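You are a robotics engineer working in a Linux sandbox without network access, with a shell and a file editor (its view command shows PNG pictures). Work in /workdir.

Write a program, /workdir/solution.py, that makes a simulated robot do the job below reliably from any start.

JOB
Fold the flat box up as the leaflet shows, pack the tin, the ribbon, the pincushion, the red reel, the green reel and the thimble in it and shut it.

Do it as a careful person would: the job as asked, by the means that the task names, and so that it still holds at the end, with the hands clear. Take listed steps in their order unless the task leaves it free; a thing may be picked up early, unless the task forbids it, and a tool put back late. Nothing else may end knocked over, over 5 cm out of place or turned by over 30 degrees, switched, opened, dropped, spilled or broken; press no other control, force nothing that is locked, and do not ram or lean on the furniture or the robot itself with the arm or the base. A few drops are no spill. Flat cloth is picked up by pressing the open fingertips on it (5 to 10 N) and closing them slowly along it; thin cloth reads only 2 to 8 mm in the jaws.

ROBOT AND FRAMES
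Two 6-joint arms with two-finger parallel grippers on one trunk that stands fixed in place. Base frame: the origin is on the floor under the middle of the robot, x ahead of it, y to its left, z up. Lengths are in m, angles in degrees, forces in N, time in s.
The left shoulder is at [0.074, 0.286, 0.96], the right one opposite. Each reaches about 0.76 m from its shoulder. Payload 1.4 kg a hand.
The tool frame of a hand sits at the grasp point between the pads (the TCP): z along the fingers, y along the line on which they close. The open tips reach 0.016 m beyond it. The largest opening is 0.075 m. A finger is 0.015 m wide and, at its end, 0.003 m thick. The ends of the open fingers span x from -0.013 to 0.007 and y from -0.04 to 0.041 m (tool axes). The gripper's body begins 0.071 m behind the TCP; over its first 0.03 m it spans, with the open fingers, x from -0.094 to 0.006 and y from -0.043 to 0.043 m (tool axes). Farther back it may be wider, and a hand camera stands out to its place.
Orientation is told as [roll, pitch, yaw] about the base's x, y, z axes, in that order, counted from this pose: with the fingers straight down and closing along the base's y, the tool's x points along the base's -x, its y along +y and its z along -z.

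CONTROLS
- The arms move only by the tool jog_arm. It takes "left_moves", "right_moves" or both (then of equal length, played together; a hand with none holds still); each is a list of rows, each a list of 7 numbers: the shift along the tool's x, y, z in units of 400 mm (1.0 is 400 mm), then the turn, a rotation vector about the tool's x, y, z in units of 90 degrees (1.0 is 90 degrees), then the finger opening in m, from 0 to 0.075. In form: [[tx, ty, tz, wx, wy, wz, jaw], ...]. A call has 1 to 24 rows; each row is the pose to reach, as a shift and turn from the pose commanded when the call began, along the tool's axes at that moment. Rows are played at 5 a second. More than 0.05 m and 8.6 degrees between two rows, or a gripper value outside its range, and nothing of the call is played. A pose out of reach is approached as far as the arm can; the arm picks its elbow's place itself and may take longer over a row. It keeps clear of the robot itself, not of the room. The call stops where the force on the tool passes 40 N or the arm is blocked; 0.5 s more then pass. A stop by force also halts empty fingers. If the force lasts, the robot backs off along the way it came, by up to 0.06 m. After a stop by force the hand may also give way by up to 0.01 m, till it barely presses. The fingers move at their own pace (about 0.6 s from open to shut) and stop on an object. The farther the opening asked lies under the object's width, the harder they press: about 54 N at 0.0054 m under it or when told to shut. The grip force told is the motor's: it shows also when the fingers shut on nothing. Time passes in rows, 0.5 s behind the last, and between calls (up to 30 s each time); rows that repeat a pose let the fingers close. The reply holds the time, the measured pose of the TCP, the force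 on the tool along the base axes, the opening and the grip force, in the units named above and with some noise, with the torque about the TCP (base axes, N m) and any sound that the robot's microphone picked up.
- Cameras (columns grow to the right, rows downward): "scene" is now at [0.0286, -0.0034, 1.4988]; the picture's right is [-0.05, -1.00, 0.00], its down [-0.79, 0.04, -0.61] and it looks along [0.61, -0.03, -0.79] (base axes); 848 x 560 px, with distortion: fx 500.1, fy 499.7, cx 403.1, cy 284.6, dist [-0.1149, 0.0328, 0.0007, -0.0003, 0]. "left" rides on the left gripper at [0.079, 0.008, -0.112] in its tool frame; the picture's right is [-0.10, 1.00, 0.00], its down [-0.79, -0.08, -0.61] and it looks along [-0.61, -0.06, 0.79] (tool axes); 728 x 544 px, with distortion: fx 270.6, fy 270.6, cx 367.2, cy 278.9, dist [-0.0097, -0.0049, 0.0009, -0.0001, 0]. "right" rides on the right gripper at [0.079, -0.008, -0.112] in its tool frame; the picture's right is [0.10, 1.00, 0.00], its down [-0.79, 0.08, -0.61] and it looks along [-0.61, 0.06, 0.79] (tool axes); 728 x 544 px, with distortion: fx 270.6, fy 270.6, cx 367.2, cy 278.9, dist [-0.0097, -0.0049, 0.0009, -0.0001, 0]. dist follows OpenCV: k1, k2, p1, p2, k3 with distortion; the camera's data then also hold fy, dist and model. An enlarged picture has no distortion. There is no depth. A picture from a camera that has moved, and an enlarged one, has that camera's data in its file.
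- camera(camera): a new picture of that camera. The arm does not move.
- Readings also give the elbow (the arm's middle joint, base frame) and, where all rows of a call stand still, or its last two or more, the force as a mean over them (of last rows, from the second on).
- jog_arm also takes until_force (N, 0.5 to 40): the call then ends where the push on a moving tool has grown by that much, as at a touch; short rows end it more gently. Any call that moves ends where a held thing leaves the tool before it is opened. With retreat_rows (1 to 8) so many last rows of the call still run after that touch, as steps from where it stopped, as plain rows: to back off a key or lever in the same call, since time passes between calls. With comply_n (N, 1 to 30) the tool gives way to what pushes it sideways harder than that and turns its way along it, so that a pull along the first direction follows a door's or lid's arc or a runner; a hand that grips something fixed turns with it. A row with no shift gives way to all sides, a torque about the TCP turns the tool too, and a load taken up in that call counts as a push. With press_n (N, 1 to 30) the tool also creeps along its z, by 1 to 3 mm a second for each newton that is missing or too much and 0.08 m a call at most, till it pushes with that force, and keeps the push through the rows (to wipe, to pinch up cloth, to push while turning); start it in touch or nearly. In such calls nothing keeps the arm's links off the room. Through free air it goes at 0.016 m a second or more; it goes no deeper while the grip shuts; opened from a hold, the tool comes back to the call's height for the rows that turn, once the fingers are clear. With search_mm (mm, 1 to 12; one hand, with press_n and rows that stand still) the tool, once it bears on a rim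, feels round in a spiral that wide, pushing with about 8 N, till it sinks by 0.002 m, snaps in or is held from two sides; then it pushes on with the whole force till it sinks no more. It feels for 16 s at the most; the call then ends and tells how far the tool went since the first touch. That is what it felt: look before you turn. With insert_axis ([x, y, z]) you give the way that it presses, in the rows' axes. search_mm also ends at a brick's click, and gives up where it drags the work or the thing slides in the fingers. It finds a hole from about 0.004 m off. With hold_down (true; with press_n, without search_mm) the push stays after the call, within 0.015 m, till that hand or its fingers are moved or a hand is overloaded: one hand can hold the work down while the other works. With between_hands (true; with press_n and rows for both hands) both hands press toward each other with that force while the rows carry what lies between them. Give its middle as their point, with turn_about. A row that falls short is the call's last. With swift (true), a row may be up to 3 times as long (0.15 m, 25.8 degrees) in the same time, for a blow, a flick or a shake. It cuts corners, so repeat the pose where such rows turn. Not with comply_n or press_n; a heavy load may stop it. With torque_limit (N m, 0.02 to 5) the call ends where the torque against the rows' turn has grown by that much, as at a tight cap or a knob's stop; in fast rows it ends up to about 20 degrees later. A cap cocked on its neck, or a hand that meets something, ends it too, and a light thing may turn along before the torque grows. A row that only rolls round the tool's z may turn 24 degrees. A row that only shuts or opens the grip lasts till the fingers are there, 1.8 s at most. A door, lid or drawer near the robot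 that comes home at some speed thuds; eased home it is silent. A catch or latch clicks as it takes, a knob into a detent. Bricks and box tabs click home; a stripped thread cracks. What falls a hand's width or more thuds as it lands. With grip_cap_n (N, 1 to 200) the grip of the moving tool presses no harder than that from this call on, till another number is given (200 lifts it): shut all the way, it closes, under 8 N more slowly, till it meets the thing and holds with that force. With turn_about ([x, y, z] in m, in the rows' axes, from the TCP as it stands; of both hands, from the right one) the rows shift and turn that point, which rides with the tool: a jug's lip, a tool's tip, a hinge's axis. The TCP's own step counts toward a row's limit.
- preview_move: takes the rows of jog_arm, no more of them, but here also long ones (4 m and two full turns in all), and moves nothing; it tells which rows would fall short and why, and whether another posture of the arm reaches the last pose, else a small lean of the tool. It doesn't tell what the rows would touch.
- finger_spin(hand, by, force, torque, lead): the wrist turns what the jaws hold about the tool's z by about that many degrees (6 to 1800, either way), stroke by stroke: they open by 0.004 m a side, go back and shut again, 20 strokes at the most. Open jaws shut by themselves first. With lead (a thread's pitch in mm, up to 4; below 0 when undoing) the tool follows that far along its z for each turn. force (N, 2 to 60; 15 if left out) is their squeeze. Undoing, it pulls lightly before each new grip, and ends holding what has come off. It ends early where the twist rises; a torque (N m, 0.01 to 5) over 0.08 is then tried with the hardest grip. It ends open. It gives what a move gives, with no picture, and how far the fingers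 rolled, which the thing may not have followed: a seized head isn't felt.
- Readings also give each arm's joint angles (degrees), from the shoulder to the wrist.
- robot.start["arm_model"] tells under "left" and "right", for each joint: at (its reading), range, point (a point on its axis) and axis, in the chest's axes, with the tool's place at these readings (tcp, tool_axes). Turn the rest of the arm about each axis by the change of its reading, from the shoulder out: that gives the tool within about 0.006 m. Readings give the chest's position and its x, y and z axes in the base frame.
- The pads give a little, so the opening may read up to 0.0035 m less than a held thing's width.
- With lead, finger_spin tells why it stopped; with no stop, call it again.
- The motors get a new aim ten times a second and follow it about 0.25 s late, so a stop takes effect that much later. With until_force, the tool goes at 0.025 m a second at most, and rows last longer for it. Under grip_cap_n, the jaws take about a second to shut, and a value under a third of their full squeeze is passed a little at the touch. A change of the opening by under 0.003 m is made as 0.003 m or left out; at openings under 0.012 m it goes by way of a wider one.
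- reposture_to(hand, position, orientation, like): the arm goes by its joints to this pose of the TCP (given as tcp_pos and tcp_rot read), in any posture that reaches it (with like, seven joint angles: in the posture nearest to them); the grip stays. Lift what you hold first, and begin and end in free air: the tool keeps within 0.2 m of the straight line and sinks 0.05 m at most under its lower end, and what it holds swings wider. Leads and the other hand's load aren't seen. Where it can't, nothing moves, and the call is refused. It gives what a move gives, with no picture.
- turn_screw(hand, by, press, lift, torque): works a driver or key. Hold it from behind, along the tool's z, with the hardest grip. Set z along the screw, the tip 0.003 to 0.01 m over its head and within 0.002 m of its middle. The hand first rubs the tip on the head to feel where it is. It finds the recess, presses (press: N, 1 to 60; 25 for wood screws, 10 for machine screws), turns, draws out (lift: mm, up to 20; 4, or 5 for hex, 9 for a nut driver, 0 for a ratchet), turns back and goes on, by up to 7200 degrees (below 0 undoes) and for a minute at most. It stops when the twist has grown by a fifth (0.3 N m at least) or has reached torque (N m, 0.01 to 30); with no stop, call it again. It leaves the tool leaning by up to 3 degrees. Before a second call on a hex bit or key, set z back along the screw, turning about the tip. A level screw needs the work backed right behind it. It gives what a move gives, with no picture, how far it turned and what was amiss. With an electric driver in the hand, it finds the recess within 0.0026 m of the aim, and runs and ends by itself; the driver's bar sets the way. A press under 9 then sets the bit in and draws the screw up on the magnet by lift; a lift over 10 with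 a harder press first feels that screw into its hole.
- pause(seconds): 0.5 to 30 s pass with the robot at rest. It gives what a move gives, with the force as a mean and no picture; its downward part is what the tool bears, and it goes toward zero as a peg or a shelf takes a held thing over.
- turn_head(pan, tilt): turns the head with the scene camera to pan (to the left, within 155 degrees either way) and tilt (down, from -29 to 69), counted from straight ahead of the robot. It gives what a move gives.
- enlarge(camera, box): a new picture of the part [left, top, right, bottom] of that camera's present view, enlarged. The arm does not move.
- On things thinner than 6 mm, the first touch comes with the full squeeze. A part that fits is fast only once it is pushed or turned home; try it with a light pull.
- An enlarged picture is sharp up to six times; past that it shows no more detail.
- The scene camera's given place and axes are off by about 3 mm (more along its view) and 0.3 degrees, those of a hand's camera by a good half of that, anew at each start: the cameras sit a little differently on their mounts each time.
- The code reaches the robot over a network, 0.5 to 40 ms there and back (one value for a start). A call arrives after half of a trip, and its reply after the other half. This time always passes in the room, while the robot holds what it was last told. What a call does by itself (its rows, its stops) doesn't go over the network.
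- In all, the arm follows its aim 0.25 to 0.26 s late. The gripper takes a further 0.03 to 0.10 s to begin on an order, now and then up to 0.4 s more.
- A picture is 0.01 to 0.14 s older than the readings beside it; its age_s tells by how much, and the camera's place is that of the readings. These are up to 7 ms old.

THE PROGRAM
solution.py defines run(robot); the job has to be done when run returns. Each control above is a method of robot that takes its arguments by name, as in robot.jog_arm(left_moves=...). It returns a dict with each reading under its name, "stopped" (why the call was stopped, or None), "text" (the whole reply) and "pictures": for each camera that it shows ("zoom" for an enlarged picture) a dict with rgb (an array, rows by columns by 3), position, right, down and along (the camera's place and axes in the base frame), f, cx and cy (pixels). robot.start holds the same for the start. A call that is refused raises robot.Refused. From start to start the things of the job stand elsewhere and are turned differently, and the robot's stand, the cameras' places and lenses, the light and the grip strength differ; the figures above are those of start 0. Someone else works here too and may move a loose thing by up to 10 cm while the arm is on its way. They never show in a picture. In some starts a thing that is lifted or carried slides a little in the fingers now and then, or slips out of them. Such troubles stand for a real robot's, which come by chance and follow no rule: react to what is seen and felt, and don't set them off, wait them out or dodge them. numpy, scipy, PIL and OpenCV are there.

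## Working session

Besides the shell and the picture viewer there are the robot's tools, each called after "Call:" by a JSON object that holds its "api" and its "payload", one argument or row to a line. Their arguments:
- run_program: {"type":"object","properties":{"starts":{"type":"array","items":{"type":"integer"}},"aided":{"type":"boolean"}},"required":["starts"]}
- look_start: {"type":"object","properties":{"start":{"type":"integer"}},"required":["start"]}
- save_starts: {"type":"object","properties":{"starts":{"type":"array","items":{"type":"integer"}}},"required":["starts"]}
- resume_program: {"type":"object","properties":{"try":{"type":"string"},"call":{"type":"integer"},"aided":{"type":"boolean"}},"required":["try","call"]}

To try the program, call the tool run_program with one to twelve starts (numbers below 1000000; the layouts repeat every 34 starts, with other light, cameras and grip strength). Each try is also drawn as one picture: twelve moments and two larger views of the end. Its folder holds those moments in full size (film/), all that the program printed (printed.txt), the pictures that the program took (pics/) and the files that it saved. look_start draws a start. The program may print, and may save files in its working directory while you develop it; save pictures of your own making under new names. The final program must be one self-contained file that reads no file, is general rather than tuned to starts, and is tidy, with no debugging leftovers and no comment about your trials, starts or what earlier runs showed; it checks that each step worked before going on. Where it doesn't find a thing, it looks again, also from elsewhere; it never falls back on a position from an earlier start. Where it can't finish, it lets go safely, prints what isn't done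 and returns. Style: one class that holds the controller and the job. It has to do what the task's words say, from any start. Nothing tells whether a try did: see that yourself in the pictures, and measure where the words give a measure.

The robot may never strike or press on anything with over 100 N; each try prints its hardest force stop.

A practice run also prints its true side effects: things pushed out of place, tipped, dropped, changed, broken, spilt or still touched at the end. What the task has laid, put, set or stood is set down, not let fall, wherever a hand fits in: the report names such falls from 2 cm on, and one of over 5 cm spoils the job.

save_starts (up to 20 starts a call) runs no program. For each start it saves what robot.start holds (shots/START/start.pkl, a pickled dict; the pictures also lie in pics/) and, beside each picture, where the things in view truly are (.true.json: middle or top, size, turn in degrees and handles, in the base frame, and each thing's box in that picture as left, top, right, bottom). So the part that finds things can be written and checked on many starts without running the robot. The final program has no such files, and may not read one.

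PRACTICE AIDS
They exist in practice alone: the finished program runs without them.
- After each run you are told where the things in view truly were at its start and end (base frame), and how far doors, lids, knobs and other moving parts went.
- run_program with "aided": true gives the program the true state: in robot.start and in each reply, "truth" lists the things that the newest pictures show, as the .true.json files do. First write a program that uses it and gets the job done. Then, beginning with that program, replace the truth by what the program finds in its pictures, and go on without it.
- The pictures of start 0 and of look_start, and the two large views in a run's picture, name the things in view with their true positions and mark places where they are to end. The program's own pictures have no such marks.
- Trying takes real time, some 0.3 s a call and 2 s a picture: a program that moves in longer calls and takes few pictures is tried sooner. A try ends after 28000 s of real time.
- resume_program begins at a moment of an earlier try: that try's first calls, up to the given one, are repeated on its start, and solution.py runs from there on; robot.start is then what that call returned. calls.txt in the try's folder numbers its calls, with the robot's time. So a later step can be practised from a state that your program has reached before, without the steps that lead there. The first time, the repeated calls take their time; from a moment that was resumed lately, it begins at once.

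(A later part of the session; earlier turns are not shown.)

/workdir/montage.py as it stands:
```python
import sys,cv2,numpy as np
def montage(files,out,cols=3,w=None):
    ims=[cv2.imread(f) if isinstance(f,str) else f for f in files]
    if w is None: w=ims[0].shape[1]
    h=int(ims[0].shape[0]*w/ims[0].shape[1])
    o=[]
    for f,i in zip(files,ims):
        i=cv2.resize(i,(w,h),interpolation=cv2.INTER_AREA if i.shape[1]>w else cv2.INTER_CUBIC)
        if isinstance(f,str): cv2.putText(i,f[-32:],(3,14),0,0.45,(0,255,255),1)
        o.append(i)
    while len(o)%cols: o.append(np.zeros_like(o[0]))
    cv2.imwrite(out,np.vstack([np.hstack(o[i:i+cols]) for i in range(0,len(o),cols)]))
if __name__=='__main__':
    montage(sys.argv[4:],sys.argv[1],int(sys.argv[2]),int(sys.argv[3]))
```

```bash
cd /workdir && cat p5_pack.py dev.py mk.py fin.py e2.py tmp/ed.py
```

```text
    # ---------------------------------------------------------------- the things

    def find_things(self):
        """Looks for the things not yet packed from the head, and for those it misses also from the right hand."""
        self.park(RIGHT)
        view, middle = self.close_up((190, -330, TABLE), (830, 200, TABLE + 30)), np.array([510, -70, TABLE])
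        found = {name: self.spot(view, name, middle, 330) for name in THINGS if name not in self.packed}
        for lookout in LOOKOUTS:
            if all(place is not None for place in found.values()):
                break
            self.travel(RIGHT, inverse(self.box) @ lookout, OPEN)
            view = self.look(RIGHT)
            found = {name: self.spot(view, name, middle + 70 * Y, 420) if place is None else place
                     for name, place in found.items()}
        self.places = {name: place for name, place in found.items() if place is not None}

    def others(self, name):
        """All things but this one, each with its place in the base frame."""
        places = {**self.places, **{other: apply(self.box, place) for other, place in self.packed.items()}}
        return [(THINGS[other], place) for other, place in places.items() if other != name]

    def in_tray(self, point):
        return np.all(np.abs(apply(inverse(self.box), point)[:2]) < (SIDE - 5, BACK - 8))

    def clearance(self, target, jaw, name):
        """How far the right hand at this pose of the base frame stays from the box, the table, the robot's
        mount and all things but the named one."""
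        balls = hand_balls(jaw)
        centres, radii = apply(target, balls[:, :3]), balls[:, 3]
        card = np.vstack([apply(frame, SLABS[other][0]) for other, frame in self.panels().items()])
        gaps = [np.linalg.norm(centres[:, None] - card, axis=2).min(1), np.where(balls[:, 2] < -30, centres[:, 2] - TABLE, 99),
                np.hypot(np.maximum(centres[:, 0] - MOUNT[0], 0), np.maximum(np.abs(centres[:, 2] - MOUNT[1]) - 10, 0)) - 26]
        for item, place in self.others(name):
            x, y, z = (centres - place).T
            gaps.append(np.hypot(np.maximum(np.hypot(x, y) - item.radius, 0), np.maximum(z - item.height, 0)))
        return (np.min(gaps, axis=0) - radii).min()

    def approach(self, name, place, slants):
        """How the right hand best gets round the thing at this place: its pose (base frame), opening and slant."""
        item, options = THINGS[name], []
        away = (place - self.chain[RIGHT]['points'][0])[:2]
        radial = np.degrees(np.arctan2(away[1], away[0]))
        for lean, side, short in slants:
            tip = place + Z * max(item.grasp + side / 2, ramp(lean, 45, 0, 55, item.height - 9))
            for heading in radial + np.arange(-120, 121, 10):
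                target = slanted(tip - short * level(heading), heading, lean) @ turn(X, side)
                poses = [target, off_mount(shift(z=50) @ target), *[off_mount(target @ shift(z=z)) for z in (-50, -25)]]
                if all(self.posture(RIGHT, frame)[1] < 3 for frame in poses[:2]):
                    for jaw in (min(OPEN, 2 * item.radius + 30), 2 * item.radius + 16):
                        room = min(self.clearance(frame, jaw, name) for frame in poses)
                        cost = short + side + abs(heading - radial) / 40 + abs(lean - 30) / 4 - jaw / 5
                        options.append((min(room, 10) + min(room, 3) * 3 - cost, SimpleNamespace(
                            pose=target, jaw=jaw, slant=(lean, side, 0), ahead=level(heading), short=short, room=room)))
        if not options:
            raise Failed(f'the {name} is out of reach')
        return max(options, key=lambda option: option[0])[1]

    def pick(self, name, count):
        """Takes the thing up; tells the fingers' slant and their height on it."""
        if name not in self.places:
            raise Failed(f'the {name} is not to be seen')
        place, item = self.places[name], THINGS[name]
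        way = self.approach(name, place, SLANTS)
        self.travel(RIGHT, self.over(inverse(self.box) @ way.pose @ shift(z=-50), 0), way.jaw, 80)
        seen = self.spot(self.look(RIGHT), name, place, 130)
        error = ZERO if seen is None else seen - place
        if np.linalg.norm(error) > 30:
            raise Failed(f'the {name} has been moved')
        error = error + way.ahead * (np.clip(-0.4 * error @ way.ahead, -5, 5) + (2, 2, 7, -3)[count % 4])
        target = inverse(self.box) @ shift(*error) @ way.pose
        self.move(RIGHT, *[key(self.over(target @ shift(z=z), 0), rows=2) for z in (-50, -25)], key(target, rows=4), rest=4)
        self.settle(RIGHT, 5)
        width = self.grip(RIGHT, 0, 18)
        self.show('picked', RIGHT)  # DEV
        if not (2 * item.radius - 5 - way.short if count < 3 else item.radius) < width < 2 * item.radius + 6:
            raise Failed(f'the fingers hold {width:.0f} mm instead of the {name}')
        grip = self.where(RIGHT)
        self.held = name, self.box @ grip
        self.rise(RIGHT, 68 if self.in_tray(place) else 40)
        return way.slant, grip[2, 3]

    def set_down(self, name, target):
        """Lowers the held thing to the pose, lets go and backs out."""
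        self.move(RIGHT, key(shift(z=6) @ target, rows=5), key(target, force=-2.5 * Z, rows=4), rest=3)
        self.show('set', RIGHT)  # DEV
        width = self.width(RIGHT)
        if width < THINGS[name].radius:
            raise Slipped(f'the {name} has slipped')
        self.held = None
        self.move(RIGHT, key(target, rows=2))
        self.grip(RIGHT, width + 8)
        self.move(RIGHT, key(self.over(self.aim(RIGHT) @ shift(z=-25), 8)))
        self.rise(RIGHT, 40)

    def put_back(self):
        """Returns a thing that is still held to where it was taken."""
        (name, origin), self.held = self.held, None
        if self.grip(RIGHT, 0, 18) > THINGS[name].radius:
            self.travel(RIGHT, shift(z=35) @ inverse(self.box) @ origin, height=75)
            self.set_down(name, inverse(self.box) @ origin)

    def free_place(self, name, cells, near, enough):
        """Of these points of the base frame, the one nearest to near that is far enough from the other things."""
        if not len(cells):
            raise Failed(f'there is no room for the {name}')
        gaps = np.min([np.linalg.norm((cells - place)[:, :2], axis=1) - item.radius - THINGS[name].radius
                       for item, place in self.others(name)] + [np.full(len(cells), enough)], axis=0)
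        return np.r_[cells[(gaps * 12 - np.linalg.norm(cells - near, axis=1)).argmax(), :2], self.box[2, 3]]

    def shift_thing(self, name, slant, height, allowed):
        """Sets the held thing down at a free place of the table where the right hand works with ease."""
        cells = self.cells[self.room > 45]
        distance = np.linalg.norm((cells - self.chain[RIGHT]['points'][0])[:, :2], axis=1)
        place = self.free_place(name, cells[(cells[:, 0] > 300) & (distance < 590) & allowed(cells)], self.places[name], 50)
        target = inverse(self.box) @ self.approach(name, place, [slant]).pose
        target[2, 3] = height
        self.travel(RIGHT, shift(z=40) @ target, height=0)
        self.set_down(name, target)

    def clear_of_work(self, points, margin=0):
        """Whether things at these points are out of the way of the blank and of the hands that fold it."""
        x, y = points[..., 0], points[..., 1]
        goal = shift(self.far, self.tray_y, self.box[2, 3])
        card = np.vstack([apply(blend(self.box, goal, share), SLABS[name][0][::8]) for name in PANELS for share in (0, 0.3, 0.6, 1)])
        beside = y + margin < np.where((x > self.far - 190 - margin) & (x < self.near + 170 + margin), self.lid_y - 146, 0)
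        return beside & (np.linalg.norm(points[..., None, :] - card, axis=-1).min(-1) > 42 + margin)

    def make_room(self):
        def in_the_way():
            return [name for name, place in self.places.items() if not self.clear_of_work(place)]

        def action(count):
            name = min(in_the_way(), key=lambda name: self.places[name][0])
            tries[name] += 1
            self.shift_thing(name, *self.pick(name, tries[name]), lambda points: self.clear_of_work(points, 18))
        tries = dict.fromkeys(THINGS, -1)
        self.find_things()
        self.attempt('making room', lambda: not in_the_way(), action, self.find_things, 12)

    def slot(self, name):
        """The thing's place in the box, or the nearest one that the others leave free."""
        item, cells = THINGS[name], grid(ZERO, 60, 2).reshape(-1, 3)
        cells = cells[np.all(np.abs(cells[:, :2] - (0, 4)) <= np.subtract((66, 50), item.radius), axis=1)]
        return apply(inverse(self.box), self.free_place(name, apply(self.box, cells), apply(self.box, item.slot), 5))

    def stow(self, name, count):
        """Puts the thing in its slot; one that the hand only just reaches is first brought nearer."""
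        slot, fallen = self.slot(name), name in self.places and self.in_tray(self.places[name])
        if fallen and (count > 3 or self.approach(name, self.places[name], SLANTS).room < -4):
            self.packed[name] = apply(inverse(self.box), self.places[name])
            return
        slant, height = self.pick(name, count)
        target = slanted(slot + Z * (height + CARD * (not fallen)), THINGS[name].heading, slant[0] if fallen else min(slant[0], 30))
        if fallen:
            self.travel(RIGHT, shift(z=36) @ target, height=height + 68)
        elif slant in SLANTS[:2]:
            self.travel(RIGHT, shift(y=-150 - slot[1], z=38) @ target, height=0)
            self.glance(RIGHT)
            self.crossed.add(name)
            self.move(RIGHT, *[key(shift(y=y, z=z) @ target) for y, z in ((-120 - slot[1], 68), (0, 66), (0, 36))], rest=3)
        else:
            return self.shift_thing(name, slant, height, lambda points: points[:, 1] < self.lid_y - 150)
        self.settle(RIGHT, 3)
        self.set_down(name, target)
        self.packed[name] = slot

    def pack(self):
        def action(count):
            self.bring(self.middle, self.lid_y, 2.5)
            self.stow(name, count)

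        def check():
            self.park(RIGHT)
            self.survey((), {})
            self.find_things()
            for fallen in self.crossed - set(self.places) - set(self.packed):
                self.packed[fallen] = THINGS[fallen].slot
        self.bring(self.middle, self.lid_y)
        self.park(LEFT)
        check()
        for name in THINGS:
            self.attempt(f'packing the {name}', lambda: name in self.packed, action, check, 8)

    # ---------------------------------------------------------------- the job

    def steps(self):
        ears = [(across, lengthwise) for lengthwise in (1, -1) for across in (-1, 1)]
        return [('finding the blank', self.get_bearings), ('making room', self.make_room),
                ('placing the blank', lambda: self.bring(self.far, self.tray_y)),
                ('the far side', lambda: self.fold_side(1)), ('the near side', lambda: self.fold_side(-1)),
                ('the ears', lambda: [self.fold_ear(*ear) for ear in ears]), ('the front wall', self.fold_front),
                ('the far wing', lambda: self.fold_wing(1)), ('the near wing', lambda: self.fold_wing(-1)),
                ('the flap', self.fold_flap), ('the back wall', self.fold_back),
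                ('packing', self.pack), ('shutting', self.shut)]

    def work(self):
        """Does the steps in their order, and ends with both hands clear whatever came of them."""
        steps = self.steps()
        try:
            while steps:
                steps[0][1]()
                del steps[0]
        except Failed as trouble:
            print(f'{trouble}. Not done: {", ".join(name for name, _ in steps)}.')
            self.let_go()
        for hand in HANDS:
            try:
                self.park(hand, 170)
            except Failed as trouble:
                print(f'parking: {trouble}')
        if not steps:
            print('The box is folded, packed and shut.')


def run(robot):
    BoxPacker(robot).work()


import pickle, base64, time, zlib, builtins, traceback, copy
np.set_printoptions(precision=1, suppress=True, linewidth=200, legacy='1.25')
TRACE=[];OUT=[]
def say(*a): OUT.append(' '.join(map(str,a)))
def print(*a): say('!!',*[str(x)[:160] for x in a])
NAMES={'right side':'far side','left side':'near side','back wall':'back','front wall':'front','wall top':'top','inner wall':'inner','lid':'lid','lid flap':'flap','right lid wing':'far wing','left lid wing':'near wing'}
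NAMES.update({f'{a} {e} ear':f'{b} {e} ear' for a,b in(('right','far'),('left','near')) for e in('back','front')})
def short(n): return ''.join(w[0] for w in n.split()) if ' ' in n else n[:3]
class Dev(BoxPacker):
    def __init__(s, robot):
        s.log=[];s.ckpt={};s.count=0;s.truth={};s.tally=[]
        if SAVED:
            s.__dict__.update(pickle.loads(zlib.decompress(base64.b64decode(SAVED))));s.robot=robot;s.state.update(robot.start);s.tally=[]
            if isinstance(s.packed,set): s.packed,s.crossed,s.held={},set(),None
        else:
            BoxPacker.__init__(s, robot)
    def call(s, name, **k):
        t0=s.state['clock'];r=BoxPacker.call(s, name, **k);s.count+=1
        if name=='jog_arm' and not r.get('stopped') and 0<s.state['clock']-t0<len(k.get('left_moves') or k['right_moves'])*.2+.3: OUT.append('   SHORT %d %s'%(s.count,r['text'][:700].replace('\n',' | ')))
        if r.get('heard'): say('   heard',r['heard'],s.count)
        if r.get('stopped'): say('   stopped',r['stopped'],s.count)
        if name in('jog_arm','pause') and 'left' in s.goal and 'right' in s.goal:
            TRACE.append('%d %s '%(s.count,name[0])+' '.join(s.hand(h)+' q'+str(np.degrees(s.joints(h)).round().astype(int)).replace('  ',' ') for h in HANDS if h+'_moves' in k)+(' STOP' if r['stopped'] else ''))
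        if r.get('pictures') and name in('camera','enlarge'):
            s.truth.update({t['name'].replace('flat box ',''):dict(t,count=s.count) for t in r.get('truth') or []})
            s.log.append(dict(pic={a:b for a,b in list(r['pictures'].values())[0].items() if a!='rgb'},cam=k['camera'],truth=r.get('truth'),count=s.count,belief=s.belief.copy(),spread=s.spread.copy(),tints=dict(s.tints),state={a:b for a,b in s.state.items() if a not in('pictures','truth','text','arm_model')}))
        return r
    def restate(s,h):
        if 'left' in s.goal and 'right' in s.goal: say('   restate',s.hand(h))
        BoxPacker.restate(s,h)
    def mark(s, name):
        d={k:v for k,v in s.__dict__.items() if k not in('robot','log','ckpt')};d['state']={a:b for a,b in s.state.items() if a not in('pictures','truth','text')};d['sounds']=[]
        if 'overview' in d: o=d['overview']=copy.copy(s.overview);o.tint=o.evidence=o.contrast=o.debug=None;o.rgb=0*o.rgb
        s.ckpt[name]=(s.count,zlib.compress(pickle.dumps(d)));say('#',name,s.count,'t%.0f'%s.state['clock']);s.step=name
    def true(s,since): return {NAMES[n]:t['now'] for n,t in s.truth.items() if 'now' in t and t['count']>since}
    def off(s,since):
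        t=s.truth.get('flat box')
        return np.r_[apply(inverse(s.box),np.multiply(t['centre'],1000)),(t['yaw']-s.belief[PLACE][3]+180)%360-180,t['tilt']] if t and t['count']>since else None
    def hand(s,h):
        return '%s(%.0f,%.0f,%.1f) e(%.0f,%.0f,%.0f) w%.1f f(%.0f,%.0f,%.0f)'%(h[0],*s.where(h)[:3,3],*(s.where(h)-s.aim(h))[:3,3],s.width(h),*s.state[h+'_contact_force'])
    def show(s, tag, cam=LEFT):
        n=s.count
        if cam and SHOW: s.call('camera',camera=cam)
        o=s.off(n);say('  ',s.count,tag,*[s.hand(h) for h in([cam] if cam else HANDS)],*['%s=%.0f'%(short(k),v) for k,v in s.true(n).items() if abs(v-s.angles[k])>4],'' if o is None else 'box(%.0f,%.0f,%.0f y%.0f t%.0f)'%tuple(o))
    def survey(s,hands,ranges):
        n=s.count;v=BoxPacker.survey(s,hands,ranges);s.log[-1]['survey']=(len(v),ranges);T=s.true(n);o=s.off(n)
        bad=[k for k in T if abs(T[k]-s.angles[k])>12]
        say(' ',s.count,'S (%.0f,%.0f,%.1f)'%tuple(s.belief[PLACE][[0,1,3]]),'' if o is None else 'off(%.0f,%.0f,%.0f y%.1f)'%tuple(o[:4]),*['%s=%.0f/%.0f%s'%(short(k),a,T.get(k,np.nan),'??'*(k in bad)) for k,a in s.angles.items() if k in ranges or abs(a-T.get(k,a))>4],'c',[s.conflicts(x) for x in v])
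        if bad: s.tally.append('?'+','.join(map(short,bad)))
        if HELP:
            for k in bad: s.expect({k:T[k]},3)
        return v
    def glance(s,hand):
        n=s.count;b=s.belief[PLACE].copy();w=s.where(hand)[:3,3];BoxPacker.glance(s,hand);o=s.off(n);s.log[-1]['glance']=1
        say(' ',s.count,'g',hand[0],s.where(hand)[:3,3]-w,'' if o is None else 'off(%.0f,%.0f,%.0f y%.1f)'%tuple(o[:4]))
    def find_things(s):
        n=s.count;BoxPacker.find_things(s)
        say(' ',s.count,'things',*['%s%s'%(k[:3],None if k not in s.places else s.places[k][:2].round().astype(int) if k not in s.truth else (s.places[k]-np.multiply(s.truth[k]['centre'],1000))[:2].round().astype(int)) for k in THINGS if k not in s.packed],*['in:%s%s'%(k[:3],(turn(Z,-s.truth['flat box']['yaw'])[:3,:3]@np.subtract(s.truth[k]['centre'],s.truth['flat box']['centre'])*1000).round().astype(int)) for k in list(s.packed)[-1:] if k in s.truth and 'flat box' in s.truth])
    def approach(s,name,place,slants):
        w=BoxPacker.approach(s,name,place,slants);say('   way',name,place[:2].round(),w.slant,w.short,'jaw',w.jaw,'room %.0f'%w.room,'head %.0f'%np.degrees(np.arctan2(w.ahead[1],w.ahead[0])));return w
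    def spot(s,view,name,centre,reach):
        p=BoxPacker.spot(s,view,name,centre,reach)
        if reach==130: say('   seen',None if p is None else (p-centre)[:2])
        return p
    def attempt(s,task,done,action,check,tries=5):
        def act(c):
            say(' >',task,c,s.count)
            if c>(task.startswith('plac') or task.endswith(('side','wing','flap'))): s.tally.append(short(task.split(' the ')[-1])+str(c))
            if c>=MOST+4*task.startswith(('plac','mak')): raise KeyboardInterrupt(task)
            action(c)
        BoxPacker.attempt(s,task,done,act,check,tries)
    def get_bearings(s):
        BoxPacker.get_bearings(s);say('  edge %.0f leaflet %.0f far %.0f near %.0f'%(s.edge,s.leaflet,s.far,s.near),s.belief[:12],s.off(0))
KEYS='bear room place far near ears front fw nw flap back pack shut'.split()
def run(robot):
    d=Dev(robot);t=time.time();end='done'
    try:
        go=START is None
        for name,step in (STEPS(d) if STEPS else zip(KEYS,[b for a,b in d.steps()])):
            go=go or name==START
            if go:
                d.mark(name)
                if name==STOP: break
                step()
        else: d.mark('end');[d.park(h,170) for h in HANDS];d.call('pause',seconds=30);d.show('late',SCENE and RIGHT)
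    except (Failed,KeyboardInterrupt) as e: end='FAILED '+str(e)[:120];say(end)
    except Exception: end=traceback.format_exc()[-700:];say(end)
    finally:
        open('dev.txt','w').write('\n'.join(OUT)+'\n');pickle.dump(TRACE,open('trace.pkl','wb'));pickle.dump(d.log,open('log.pkl','wb'));pickle.dump(d.ckpt,open('ckpt.pkl','wb'))
    builtins.print(d.step,end,*d.tally,'|',sum(o.startswith('!!') for o in OUT),'troubles, %d calls %.0f s'%(d.count,time.time()-t))
STEPS=None
# mk.py [run[:start] step [startstep]] [stop=name] [exp=file] [help=0] [show=0] [most=n]: builds solution.py; with run+step it embeds that checkpoint
import sys,glob,pickle,base64
a=[x for x in sys.argv[1:] if '=' not in x];o=dict(x.split('=') for x in sys.argv[1:] if '=' in x);saved=start=None
if a:
    r,_,n=a[0].partition(':');d=sorted(glob.glob(f'runs/{int(r):03d}_start{n or "*"}'))[0]
    n,b=pickle.load(open(d+'/ckpt.pkl','rb'))[a[1]];saved=base64.b64encode(b).decode();start=a[2] if len(a)>2 else a[1];print('resume',d[5:],n)
src=''.join(open(f).read() for f in('p1_head.py','p1b_pic.py','p2_arm.py','p3_see.py','p4_job.py','p5_pack.py','dev.py')+((o['exp']+'.py',) if 'exp' in o else ()))
open('solution.py','w').write(src+f'\nSAVED={saved!r}\nSTART={start!r}\nSTOP={o.get("stop")!r}\nHELP={o.get("help",1)}\nSHOW={o.get("show",1)}\nMOST={o.get("most",99)}\n')
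# builds the final solution.py
src=''.join(open(f).read() for f in('p1_head.py','p1b_pic.py','p2_arm.py','p3_see.py','p4_job.py','p5_pack.py'))
src=''.join(l for l in src.splitlines(True) if not l.rstrip().endswith('# DEV'))
import re
src=re.sub(r'\n{4,}','\n\n\n',src)
open('solution.py','w').write(src);compile(src,'s','exec');print(len(src.splitlines()),'lines')
def latch(s):
    grip=s.aim(RIGHT);s.sounds.clear()
    def st(t):
        say('  ',t,s.hand(RIGHT),'g%.0f'%s.state['right_finger_force'],'t%.1f'%s.state['clock'])
        if any('click' in x for x in s.sounds): s.show('clicked',RIGHT);raise KeyboardInterrupt('click at '+t)
    s.grip(RIGHT,0,200);st('full');s.show('full',RIGHT)
    for cap in (20,12,6,3): s.grip(RIGHT,0,cap);st('cap%d'%cap)
    s.show('loose',RIGHT)
    s.grip(RIGHT,0,200);st('full')
    s.move(RIGHT,key(grip,force=-18*Z,rows=6),rest=3);st('press')
    for cap in (20,12,6,3): s.grip(RIGHT,0,cap);st('pcap%d'%cap)
    s.show('loose',RIGHT)
    raise KeyboardInterrupt('no click')
Dev.latch_front=latch
def sub(f,a,b):
    s=open(f).read();assert s.count(a)==1,(f,a,s.count(a));open(f,'w').write(s.replace(a,b))
def between(f,a,b,new):
    s=open(f).read();i=s.index(a);j=s.index(b,i);open(f,'w').write(s[:i]+new+s[j:])
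```

```bash
cd /workdir && tail -25 runs/065_start3/dev.txt; echo ----; awk '/# front/,0' runs/064_start3/dev.txt | cut -c1-220 | head -50; cat w.py; cat tr.py; nproc
```

```text
# front 598 t584
 > folding the front wall 0 598
  603 g l [-1.2 -0.6 -0.1] off(-6,6,4 y1.4)
   626 up r(-43,-82,88.2) e(2,10,11) w44.8 f(-3,-5,1) nbe=96 fro=89 top=6 inn=5 box(0,10,5 y7 t1)
   631 over r(-46,-54,37.3) e(-1,-3,-10) w64.8 f(-2,-4,5) nbe=95 fro=90 top=82 inn=13 box(-2,9,4 y6 t0)
   stopped stopped in row 4 (right hand): the held thing left the tool; the commanded pose is now the measured one 643
   restate r(-52,-61,17.1) e(-0,0,0) w49.0 f(0,-0,1)
   645 down r(-52,-61,17.1) e(0,-0,0) w49.0 f(-0,-2,-1) fro=88 top=96 inn=37 ffe=90 box(3,-7,10 y3 t4)
   full r(-52,-61,17.2) e(-0,-0,0) w8.4 f(-0,0,-1) g57 t628.7
   648 full r(-52,-61,17.2) e(-0,-0,0) w8.4 f(-0,0,-1) top=75 inn=106 ffe=90 box(5,9,18 y1 t7)
   cap20 r(-52,-61,17.0) e(-0,-1,0) w8.8 f(-1,-0,-0) g24 t629.8
   cap12 r(-52,-61,17.0) e(0,-1,0) w9.1 f(-1,0,-0) g13 t630.9
   cap6 r(-52,-62,16.8) e(-1,-1,0) w9.1 f(-0,-2,0) g6 t632.1
   cap3 r(-52,-62,16.8) e(-1,-1,0) w9.1 f(-2,-3,0) g7 t633.2
   657 loose r(-52,-62,16.8) e(-1,-1,0) w9.1 f(-2,-3,0) top=74 inn=106 ffe=90 box(5,9,17 y1 t7)
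   full r(-53,-63,16.7) e(-1,-2,-0) w8.4 f(-2,-4,-0) g57 t634.3
   restate r(-53,-63,16.7) e(-0,0,0) w8.4 f(-2,-4,-0)
!! folding the front wall: the arm was stopped: right hand would fall short: row 3, 4, 5, 6, 7, 8, 9 (row 3: the arm would meet the robot's body; short by 0.009 m 
  672 S (397,222,-0.9) off(-7,6,4 y0.9) fro=89/90 top=81/76 inn=99/103 c [0, 0, 0]
 > folding the front wall 1 672
FAILED folding the front wall
----
# front 598 t584
 > folding the front wall 0 598
  603 g l [-1.3 -0.7 -0.1] off(-6,6,4 y1.4)
   626 up r(-42,-81,84.8) e(3,10,12) w45.1 f(-4,-5,1) nbe=96 fro=88 top=6 inn=5 box(3,15,5 y7 t1)
   631 over r(-44,-59,43.0) e(1,-4,-5) w63.7 f(-2,-5,5) nbe=96 nfe=94 fro=91 top=71 inn=14 box(3,15,4 y7 t0)
   644 down r(-48,-61,23.1) e(-3,-2,4) w50.0 f(-2,-7,3) fro=90 top=97 inn=38 ffe=91 box(2,2,4 y11 t0)
   657 squeezed r(-49,-56,13.8) e(-4,3,3) w17.8 f(-1,-4,27) inn=84 ffe=90 box(7,23,4 y7 t0)
   668 squeezed r(-49,-53,19.0) e(-4,6,8) w17.8 f(-1,-4,25) inn=85 ffe=90 box(7,22,4 y6 t0)
   679 squeezed r(-51,-56,10.4) e(-6,3,-1) w17.5 f(0,-1,30) inn=88 ffe=90 box(7,21,4 y6 t0)
   690 squeezed r(-46,-58,22.9) e(-1,1,12) w9.8 f(1,2,13) top=69 inn=109 ffe=90 box(11,10,4 y0 t0)
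   701 squeezed r(-47,-52,29.1) e(-2,7,18) w10.9 f(-4,-4,11) top=70 inn=106 ffe=90 box(5,19,3 y1 t0)
   heard thud 705
   712 squeezed r(-44,-49,44.1) e(1,10,33) w0.0 f(-3,-8,0) top=70 inn=109 ffe=90 box(34,64,4 y1 t0)
!! folding the front wall: the tabs did not click
  723 S (436,283,0.9) off(-9,7,3 y1.1) fro=89/nan top=90/nan inn=96/nan c [0, 0, 0]
 > folding the front wall 1 723
 > placing the box 0 723
!! placing the box: the right hand cannot reach [417. 220. 799.]
  730 S (436,282,0.8) off(-9,8,3 y1.2) c [0, 0, 0]
 > placing the box 1 730
!! placing the box: the right hand cannot reach [417. 219. 799.]
  737 S (436,282,0.8) off(-9,8,3 y1.2) c [0, 0, 0]
 > placing the box 2 737
!! placing the box: the right hand cannot reach [417. 219. 799.]
  744 S (436,282,0.8) off(-9,8,3 y1.2) c [0, 0, 0]
 > placing the box 3 744
!! placing the box: the right hand cannot reach [417. 219. 799.]
  751 S (436,283,0.8) off(-9,8,3 y1.2) c [0, 0, 0]
 > placing the box 4 751
!! placing the box: the right hand cannot reach [417. 219. 799.]
  758 S (436,283,0.8) off(-9,7,3 y1.2) c [0, 0, 0]
 > placing the box 5 758
!! placing the box: the right hand cannot reach [417. 219. 799.]
  765 S (436,283,0.8) off(-9,7,3 y1.2) c [0, 0, 0]
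 > placing the box 6 765
!! placing the box: the right hand cannot reach [417. 220. 799.]
  772 S (436,283,0.9) off(-9,7,3 y1.1) c [0, 0, 0]
 > placing the box 7 772
!! placing the box: the right hand cannot reach [417. 220. 799.]
  779 S (436,283,0.8) off(-9,7,3 y1.2) c [0, 0, 0]
 > placing the box 8 779
!! placing the box: the right hand cannot reach [417. 220. 799.]
  786 S (436,283,0.8) off(-9,7,3 y1.2) c [0, 0, 0]
!! folding the front wall: placing the box did not work
  793 S (436,283,0.8) off(-9,7,3 y1.2) fro=89/nan top=87/nan inn=96/nan c [0, 0, 0]
 > folding the front wall 2 793
 > placing the box 0 793
!! placing the box: the right hand cannot reach [417. 220. 799.]
  800 S (436,283,0.8) off(-9,7,3 y1.2) c [0, 0, 0]
 > placing the box 1 800
# w.py run[:start] cols width count... [-n no overlay] [-b belief before]: pictures of a try with the model drawn in
exec(open('vt.py').read())
G=Log(sys.argv[1]);O=[]
for a in sys.argv[4:]:
    if a[0]=='-': continue
    c=int(a.split('@')[0]);c=min(k for k in G.L if k>=c);v=G.view(c);last=min([k for k in G.L if k>=c and('survey' in G.L[k] or 'glance' in G.L[k])] or [c])
    G.before(c) if '-b' in sys.argv or last>c+2 else G.after(last)
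    im=draw(G.K,v,f'{c} {v.camera}','-n' not in sys.argv)
    if '@' in a: x,y,r=map(int,a.split('@')[1].split(','));im=im[max(0,y-r*3//4):y+r*3//4,max(0,x-r):x+r]
    h,w=im.shape[:2];k=min(728/w,544/h);im=cv2.resize(im,None,fx=k,fy=k,interpolation=cv2.INTER_AREA if k<1 else cv2.INTER_CUBIC);T=np.zeros((544,728,3),np.uint8);T[:im.shape[0],:im.shape[1]]=im[:544,:728];O.append(T)
montage(O,'tmp/m1.png',int(sys.argv[2]),int(sys.argv[3]))
import sys,glob,pickle
r,_,n=sys.argv[1].partition(':');d=sorted(glob.glob(f'runs/{int(r):03d}_start{n or "*"}'))[0];T=pickle.load(open(d+'/trace.pkl','rb'));a,b=int(sys.argv[2]),int(sys.argv[3])
for t in T:
    if a<=int(t.split()[0])<=b: print(t[:150])
2
```

```bash
cd /workdir && cat dry.py; cat tmp/all.sh; ls runs | tail -12
```

```text
# kinematic mock: dry.py [start] [far=..] [near=..] [-v] [-q] [@call]; reports limits, hand-hand and plate clearances per step (needs a build without checkpoint)
import pickle,sys,json,numpy as np,cv2,copy
G={};exec(open('solution.py').read(),G);globals().update({k:G[k] for k in('pose','rotation','rotation_vector','Rotation','inverse','apply','TIP','DOWN','HANDS','shift','turn','Z','PLACE','ANGLES','CREASES','THINGS','SLABS','SCENE')})
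G.update(SAVED=None,START=None,SHOW=0,MOST=2)
ROWS=[int(a[1:]) for a in sys.argv if a[0]=='@'];O=dict(a.split('=') for a in sys.argv if '=' in a);N=([int(a) for a in sys.argv[1:] if a.isdigit()]+[19])[0];G['STOP']=O.get('stop',G['STOP'])
def links(K,h,q):
    c=K.chain[h];T=np.eye(4);P=[];A=[]
    for p,a,d in zip(c['points'],c['axes'],q-c['zero']):
        P.append(apply(T,p));A.append(T[:3,:3]@a);R=rotation(a*d);T=T@pose(p-R@p,R)
    return T@c['tip']@inverse(TIP),P,A
def spheres(K,h,q,jaw):
    T,P,A=links(K,h,q);L=[]
    for s in(-1,1):
        L+=[(-3,s*(jaw/2+2),8,6),(-8,s*(jaw/2+4),-8,10),(-8,s*(jaw/2+7),-30,13),(-32,s*(jaw/2+7),-32,13)]+[(x,s*(jaw/2+12),-58,14) for x in(-8,-30,-52,-74)]
    L+=[(x,y,-84,16) for x in(-10,-44,-78) for y in(-29,0,29)]+[(-44,0,z,31) for z in(-105,-130,-155)]+[(90,0,-122,18),(55,0,-127,8),(20,0,-127,8)]
    L=np.array(L);C2=[P[4],P[4]-A[4]*40,P[3]]+[P[3]+(P[2]-P[3])*f for f in(.2,.4,.6,.8,1)]
    return np.vstack([apply(T,L[:,:3]),C2]),np.r_[L[:,3],[32,34]+[36]*6]
def ST():
    f=sys._getframe();o=[]
    while f: o.append(f.f_code.co_name);f=f.f_back
    o=o[o.index('play')+1:];return '<'.join([x for x in o if x not in('move','<lambda>','run','<module>','travel','attempt','act','action')][:2])
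LIM=dict(cmd=24,cplate=30,hands=20,low=10,leaf=15,item=5,card=6)
class Width(float):
    def __new__(c,v=.003): return float.__new__(c,v)
    def __mul__(s,o): return Width(float(s)*o)
    def __lt__(s,o): return o>20 and sys._getframe(1).f_code.co_name=='pick' or o>40 or 'set_down' not in sys._getframe(1).f_code.co_name
    def __gt__(s,o): return True
class Mock:
    class Refused(Exception):pass
    def __init__(s,n):
        s.start=pickle.load(open(f'shots/{n}/start.pkl','rb'));s.K=G['BoxPacker'](s);s.pics=s.start['pictures']
        s.st=dict(s.start);s.q={h:s.K.joints(h) for h in HANDS};s.jaw={h:75 for h in HANDS};s.m={};s.name=''
        s.T={t['name']:t for t in json.load(open(f'shots/{n}/pics/000_scene.true.json'))['things']}
    def sense(s,h):
        q=s.dev.goal[h];T=links(s.K,h,q)[0];s.st[h+'_tcp_pos']=(T[:3,3]/1000).tolist();s.st[h+'_tcp_rot']=Rotation.from_matrix(T[:3,:3]@DOWN).as_euler('xyz',degrees=True).tolist();s.st[h+'_joint angles']=np.insert(np.degrees(q),2,0).tolist()
    def note(s,k,v,h=''):
        if round(v)<s.m.get(k,(999,))[0]: s.m[k]=(round(v),s.dev.count+1,h,ST())
    def rows(s,plans):
        d=s.dev;keep={k:copy.deepcopy(getattr(d,k)) for k in('lead','goal','strain','load')}
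        card=np.vstack([apply(F,SLABS[n][0][::2]) for n,F in d.panels().items()]);card=card[card[:,2]>748]
        for i in range(max(map(len,plans.values()))):
            for h,p in plans.items(): s.q[h],s.jaw[h],ld=p[min(i,len(p)-1)];d.commands(h,s.q[h],ld)
            C={h:d.goal[h]+d.strain[h]+d.lead[h] if h in d.goal else s.q[h] for h in HANDS}
            (a,r),(b,_),(a1,_),(b1,_)=[spheres(s.K,h,Q[h],s.jaw[h]) for Q in(s.q,C) for h in HANDS]
            gap=lambda a,b:np.linalg.norm(a[:,None]-b,axis=2)-r[:,None]-r
            if d.count+1 in ROWS: print(i+1,[(round(g.min()),np.unravel_index(g.argmin(),g.shape)) for g in(gap(a,b),gap(a1,b1))],[np.degrees(s.q[h]).round() for h in plans])
            s.note('cmd',gap(a1,b1).min());s.note('hands',gap(a,b).min())
            for h,c,c1 in(('left',a,a1),('right',b,b1)):
                if h not in plans: continue
                g=np.hypot(np.maximum(c1[:,0]-160,0),np.maximum(np.abs(c1[:,2]-885)-10,0))-r;s.note('cplate',g.min(),h[0]+str(g.argmin())+str(c1[g.argmin()].round().astype(int)));k=np.r_[4:8,12:len(r)]
                s.note('low',(c[k,2]-r[k]).min()-740,h[0])
                if hasattr(d,'leaflet'): s.note('leaf',(d.leaflet+(c[:,2]-740)*.25-c[:,0]-r)[(c[:,2]<1010)&(c[:,1]>0)&(c[:,1]<450)].min(initial=999),h[0])
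                if len(card): s.note('card',(np.linalg.norm(c[16:,None]-card,axis=2)-r[16:,None]).min(),h[0])
                if s.name not in('room','pack'):
                    for n,p in d.places.items(): s.note('item',(np.hypot(np.maximum(np.hypot(*(c-p).T[:2])-THINGS[n].radius,0),np.maximum(c[:,2]-740-THINGS[n].height,0))-r).min(),h[0]+n[:3])
        d.__dict__.update(keep)
    def jog_arm(s,**k):
        for h in HANDS:
            if h+'_moves' in k: s.sense(h);s.st[h+'_grip_width']=s.dev.jaw[h]/1000 or Width()
        return dict(s.st,text='',stopped=None,heard='click' if s.name=='front' else None)
    def __getattr__(s,n): return lambda **k:dict(s.st,text='')
M=Mock(N);B=G['BoxPacker']
class D(G['Dev']):
    def __init__(s,r): super().__init__(r);M.dev=s
    def play(s,plans,**k):
        if '-f' not in sys.argv: M.rows(plans)
        B.play(s,plans,**k)
    def mark(s,name):
        bad=['%s %d@%d%s:%s'%(k,*v) for k,v in M.m.items() if v[0]<LIM[k]]
        if M.m and (bad or '-q' not in sys.argv): print('  %-6s'%M.name,*['%s %d'%(k,v[0]) for k,v in M.m.items() if v[0]>=LIM[k] and v[0]<60 and '-q' not in sys.argv],'!!'*bool(bad),*bad)
        M.m={};M.name=s.step=name
    def set(s,n,a): s.expect({n:a},1)
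    def look(s,c): return s.view(c,M.pics[c])
    def fit(s,*a): pass
    def glance(s,h): pass
    def conflicts(s,v): return 0
    def search(s,*a): t=M.T['flat box'];s.belief[PLACE]=t['centre'][0]*1000,t['centre'][1]*1000,740,t['yaw'];s.adopt(s.belief)
    def measure_table(s):
        B.measure_table(s);s.leaflet=float(O.get('leaflet',620));s.edge=float(O.get('edge',200));s.room=np.maximum(s.room,60*((s.cells[...,1]>-200)&(s.cells[...,1]<100)&(s.cells[...,0]>s.edge+45)))
    def survey(s,hands,ranges):
        for n in ranges:
            a=s.angles[n]
            if n.endswith(('side','wing','flap')) and 'lid' not in ranges: s.set(n,20 if a<9 else 66 if n=='flap' else 92)
    def find_things(s):
        s.park('right')
        for n in THINGS: s.places.setdefault(n,np.r_[np.multiply(M.T[n]['centre'][:2],1000),740])
    def spot(s,*a): return None
    def free_place(s,name,*a): s.next=B.free_place(s,name,*a);G['say']('  move',name,s.places[name].round(),s.next);return s.next
    def shift_thing(s,name,*a): B.shift_thing(s,name,*a);s.places[name]=s.next
    def press_points(s,m): p=B.press_points(s,m);G['say']('  press',p[:,:2].round().tolist());return p
    def assume(s,p): B.assume(s,p);G['say']('  at',s.belief[PLACE].round())
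    def show(s,*a): pass
G['Dev']=D;G['pickle']=type('P',(),dict(dump=staticmethod(lambda *a:None)));G['open']=lambda *a:open('/dev/null','w')
G['run'](M)
for o in dict.fromkeys(G['OUT']):
    if '-v' in sys.argv and 'heard' not in o or o.startswith('!!'): print(o)
for p in "0 333 760" "1 243 660" "2 243 660" "3 243 660" "4 135 533" "5 198 620" "6 248 660" "7 203 620" "8 193 600" "9 208 620" "10 203 610" "11 238 650" "12 203 635" "13 288 700" "14 198 620" "15 243 660" "16 238 660" "17 203 620" "18 243 660" "19 243 660"; do echo $p; done | xargs -P2 -L1 sh -c 'python3 dry.py $0 edge=$1 leaflet=$2 -q -v > tmp/dry$0.txt 2>&1'
for n in $(seq 0 19); do grep -E '!!|FAILED|Error|room -|room [0-2] |miss [3-9]' tmp/dry$n.txt | grep -vE 'shut   !! card -[0-9]+@[0-9]+l[:a-z_<]*$|!! cplate 2[5-9]@[^ ]* [^ ]* *[^ ]* *[^ ]*$' | cut -c1-170 | sed "s/^/$n /"; done
059_start1
059_start12
060_start19
060_start3
061_start19
062_start19
063_start19
064_start14
064_start3
064_start34
064_start4
065_start3
```

```bash
cd /workdir && python3 w.py 65:3 3 560 631 645 648 657 670 672 -n
```

```text
(no output)
```

View /workdir/tmp/m1.png

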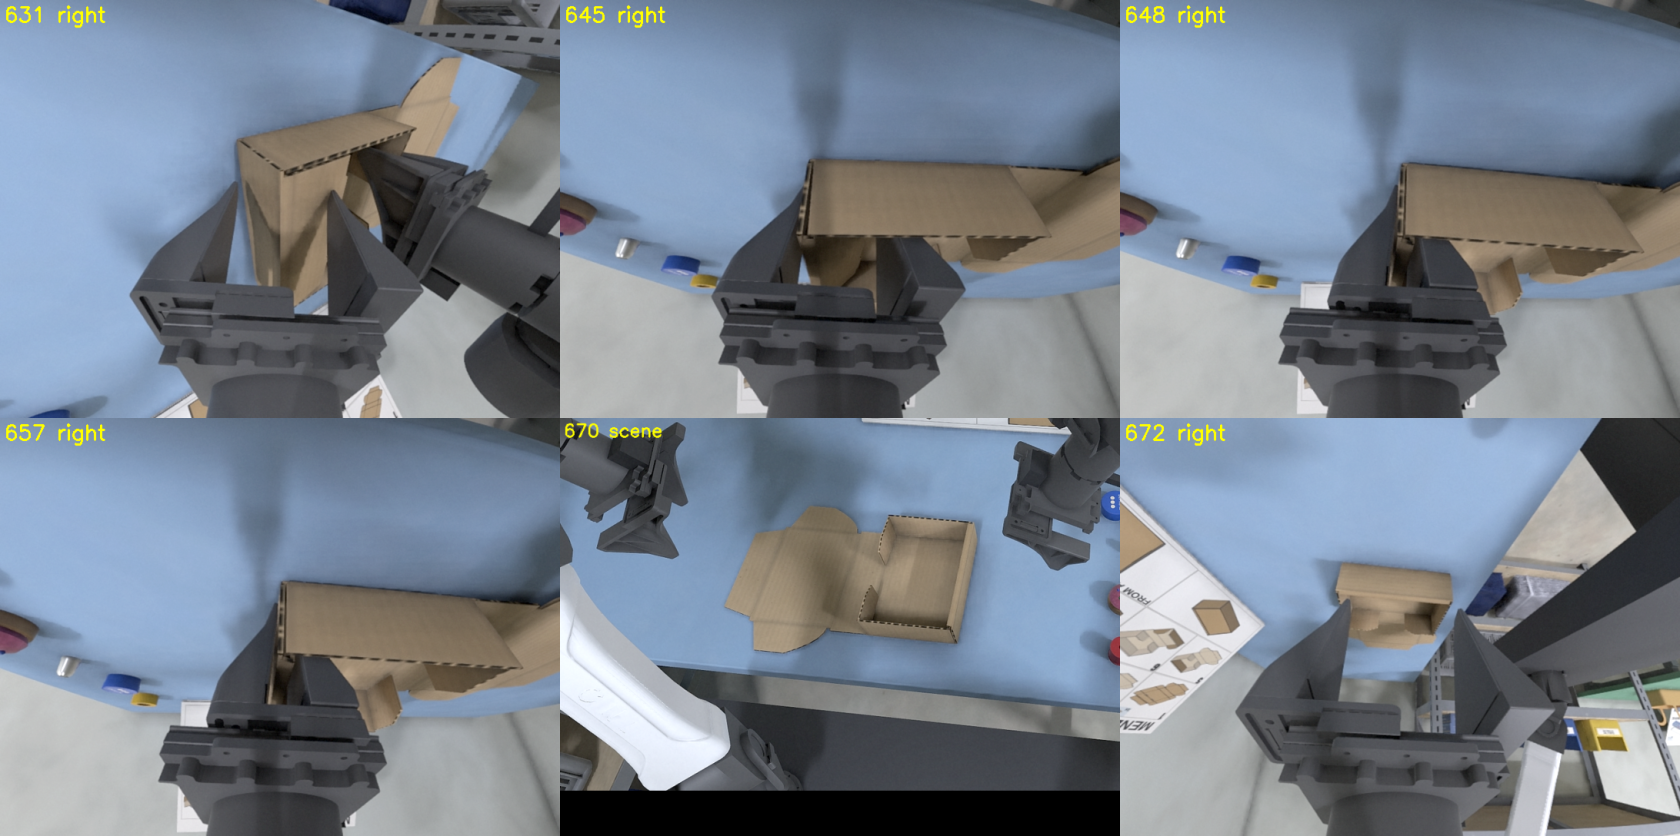

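```bash
cd /workdir && cat vt.py; grep -E "edge| S | g " runs/064_start14/dev.txt | cut -c1-150 | head -50; ls runs/064_start14/pics | head -5; ls runs/064_start14/pics | wc -l
```

```text
# offline vision test helpers
import pickle,glob,json,time,sys
exec(''.join(open(f).read() for f in('p1_head.py','p1b_pic.py','p2_arm.py','p3_see.py','p4_job.py','p5_pack.py')))
from montage import montage
np.set_printoptions(precision=1,suppress=True,linewidth=200,legacy='1.25')
class R0:
    def __init__(s,n): s.start=pickle.load(open(f'shots/{n}/start.pkl','rb'))
def packer(n): return BoxPacker(R0(n))
def log(r): return pickle.load(open(glob.glob(f'runs/{r:03d}_*')[0]+'/log.pkl','rb'))
def lview(K,l):
    K.state.update(l['state']);return K.view(l['cam'],l['pic'])
def draw(K,v,txt='',wire=True):
    im=np.clip(255*(v.rgb[...,::-1]/255.)**.75*1.1,0,255).astype(np.uint8).copy();E=inverse(K.eye(v)[0])
    if wire:
        for n,F in K.panels().items():
            o=np.c_[PANELS[n][3],np.full(len(PANELS[n][3]),1.5)];P=apply(E@F,o)
            if P[:,2].min()>20: cv2.polylines(im,[np.round(pixels(v,P)*16).astype(np.int32)],True,(255,255,255),1,cv2.LINE_AA,4)
    if hasattr(v,'debug'):
        at,keep,miss=v.debug;m=np.full(len(at),99.);m[keep]=miss
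        for u,e in zip(at,m):
            if np.abs(u).max()<3000: cv2.circle(im,tuple(np.round(u*16).astype(int).tolist()),24,(0,255,0) if abs(e)<1.5 else (0,0,255) if e<99 else (255,0,255),-1,cv2.LINE_AA,4)
    cv2.putText(im,txt,(5,28),0,.9,(0,255,255),2);return im
NAMES={'right side':'far side','left side':'near side','back wall':'back','front wall':'front','wall top':'top','inner wall':'inner','lid':'lid','lid flap':'flap','right lid wing':'far wing','left lid wing':'near wing'}
NAMES.update({f'{a} {e} ear':f'{b} {e} ear' for a,b in(('right','far'),('left','near')) for e in('back','front')})
def truth(T):
    T={t['name']:t for t in T or []};b=T.get('flat box')
    return (np.r_[np.multiply(b['centre'][:2],1000),b['yaw']] if b else None),{NAMES[n[9:]]:t['now'] for n,t in T.items() if 'now' in t}
def log2(r,n): return pickle.load(open(f'runs/{r:03d}_start{n}/log.pkl','rb'))

def rd(r):
    r,_,n=str(r).partition(':');return sorted(glob.glob(f'runs/{int(r):03d}_start{n or "*"}'))[0]
class Log:
    """Log('59:1'); view(count) gives the view with the belief just before it; after(count) adopts the belief of the next picture"""
    def __init__(s,r):
        s.d=rd(r);s.L={l['count']:l for l in pickle.load(open(s.d+'/log.pkl','rb'))}
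        import zlib;ck=pickle.load(open(s.d+'/ckpt.pkl','rb'));s.K=packer(19);s.K.__dict__.update(pickle.loads(zlib.decompress(list(ck.values())[-1][1])))
    def view(s,c):
        l=s.L[c];f=sorted(glob.glob(f'{s.d}/pics/*.png'),key=lambda f:int(f.split('/')[-1].split('_')[0]))[list(s.L).index(c)-len(s.L)];s.K.state.update(l['state']);s.K.tints=dict(l['tints'])
        return s.K.view(l['cam'],dict(l['pic'],rgb=cv2.imread(f)[...,::-1].copy()))
    def before(s,c): l=s.L[c];s.K.spread=l['spread'].copy();s.K.adopt(l['belief'].copy())
    def after(s,c): s.before(min([k for k in s.L if k>c] or [c]))
  9 S (336,218,137.9) off(-0,1,1 y0.1) c [0]
  edge 183 leaflet 590 far 390 near 390 [-2.2  0.7 -0.3  4.8 -0.3 -1.   2.  -0.9  1.3 -2.2 -0.2  1. ] [-16.4  -4.6   1.8  -1.4   0. ]
  82 S (360,209,101.7) off(-11,-14,3 y-1.7) c [0, 0, 0]
  119 S (382,209,56.4) off(1,-17,3 y-1.4) c [0, 0, 0]
  156 S (388,212,38.7) off(6,-17,2 y-1.7) c [0, 0, 0]
  189 S (386,233,4.6) off(15,-10,2 y-1.6) c [0, 0, 0]
  194 g r [ 0.7 -0.3 -0.4] off(15,-11,2 y-1.8)
  209 g l [-6.9  0.5  0. ] off(9,-10,1 y-1.8)
  237 S (386,233,5.3) off(15,-9,2 y-2.3) fs=12/nan fbe=1/nan ffe=-0/nan c [0, 0, 0]
  242 g r [-0.4 -0.4 -0.2] off(15,-10,2 y-2.5)
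  255 g l [-6.1  0.9  0.1] off(10,-6,1 y-2.7)
  292 S (387,236,5.8) off(15,-9,2 y-1.8) fs=86/nan fbe=-9/nan ffe=-9/-8 c [0, 0, 0]
  297 g r [ 0.2 -0.1 -0.5] off(16,-10,2 y-2.0)
  312 g l [-1.6  2.7 -0.1] off(15,-8,2 y-1.7)
  340 S (390,232,5.2) off(16,-8,2 y-2.2) ns=22/nan nbe=1/nan nfe=0/1 c [0, 0, 0]
  345 g r [-1.3 -3.4 -1.5] off(15,-12,3 y-2.7)
  354 g l [-0.4  3.6 -1. ] off(16,-9,1 y-2.4)
  391 S (390,233,5.4) off(16,-10,2 y-2.4) ns=87/nan nbe=-12/nan nfe=-12/-11 c [0, 0, 0]
  396 g r [ 0.8 -1.5  0.1] off(17,-11,2 y-2.3)
  413 g l [ 1.  -0.9  0.1] off(18,-12,3 y-2.2)
  447 S (388,236,5.5) off(17,-11,3 y-2.5) c [0, 0, 0]
  452 g r [ 0.4 -0.2  0.1] off(17,-11,3 y-2.3)
  467 g l [-1.4  0.3  0. ] off(15,-11,3 y-2.5)
  501 S (347,176,24.8) off(11,-13,3 y-2.8) c [0, 0, 0]
  506 g l [-0.1  2.9 -0.1] off(11,-11,3 y-2.6)
  531 S (392,224,-1.1) off(18,-9,3 y-2.9) c [0, 0, 0]
  536 g r [ 1.3 -0.4  0.1] off(19,-10,3 y-2.8)
  551 g l [-0.1  5.5 -0. ] off(19,-6,3 y-3.0)
  587 S (385,225,0.5) off(19,-10,3 y-2.5) c [0, 0, 0]
  592 g r [ 0.8 -0.   0.1] off(19,-10,3 y-2.3)
  607 g l [ 0.4  2.7 -0.1] off(19,-9,3 y-2.2)
  639 S (348,168,18.7) off(12,-13,3 y-2.7) c [0, 0, 0]
  644 g l [-0.2  2.7 -0.1] off(12,-11,3 y-2.7)
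  665 S (395,223,-0.3) off(18,-11,3 y-2.7) c [0, 0, 0]
  670 g l [-0.1 -0.3 -0. ] off(19,-11,3 y-2.6)
  790 S (381,364,1.1) off(25,-12,3 y-3.1) fro=46/nan top=8/nan inn=-3/nan c [0, 0, 0]
  795 g l [-0.6  1.8  0.1] off(24,-11,3 y-2.9)
  812 S (388,232,0.3) off(19,-12,3 y-2.3) c [0, 0, 0]
  817 g l [-0.5  0.4 -0. ] off(19,-12,3 y-2.1)
  937 S (380,365,1.8) off(24,-13,3 y-2.8) fro=49/nan top=15/nan inn=-10/nan c [0, 0, 0]
  942 g l [-0.5  2.1  0. ] off(24,-11,3 y-2.6)
  959 S (390,228,0.4) off(18,-11,3 y-2.4) top=9/1 inn=-6/1 c [0, 0, 0]
  964 g l [ 0.4 -0.1  0. ] off(19,-11,3 y-2.3)
  1084 S (380,361,2.8) off(24,-13,3 y-2.8) fro=50/nan top=8/nan inn=-4/nan c [0, 0, 0]
000_left.json
000_left.png
000_right.json
000_right.png
000_scene.json
260
```

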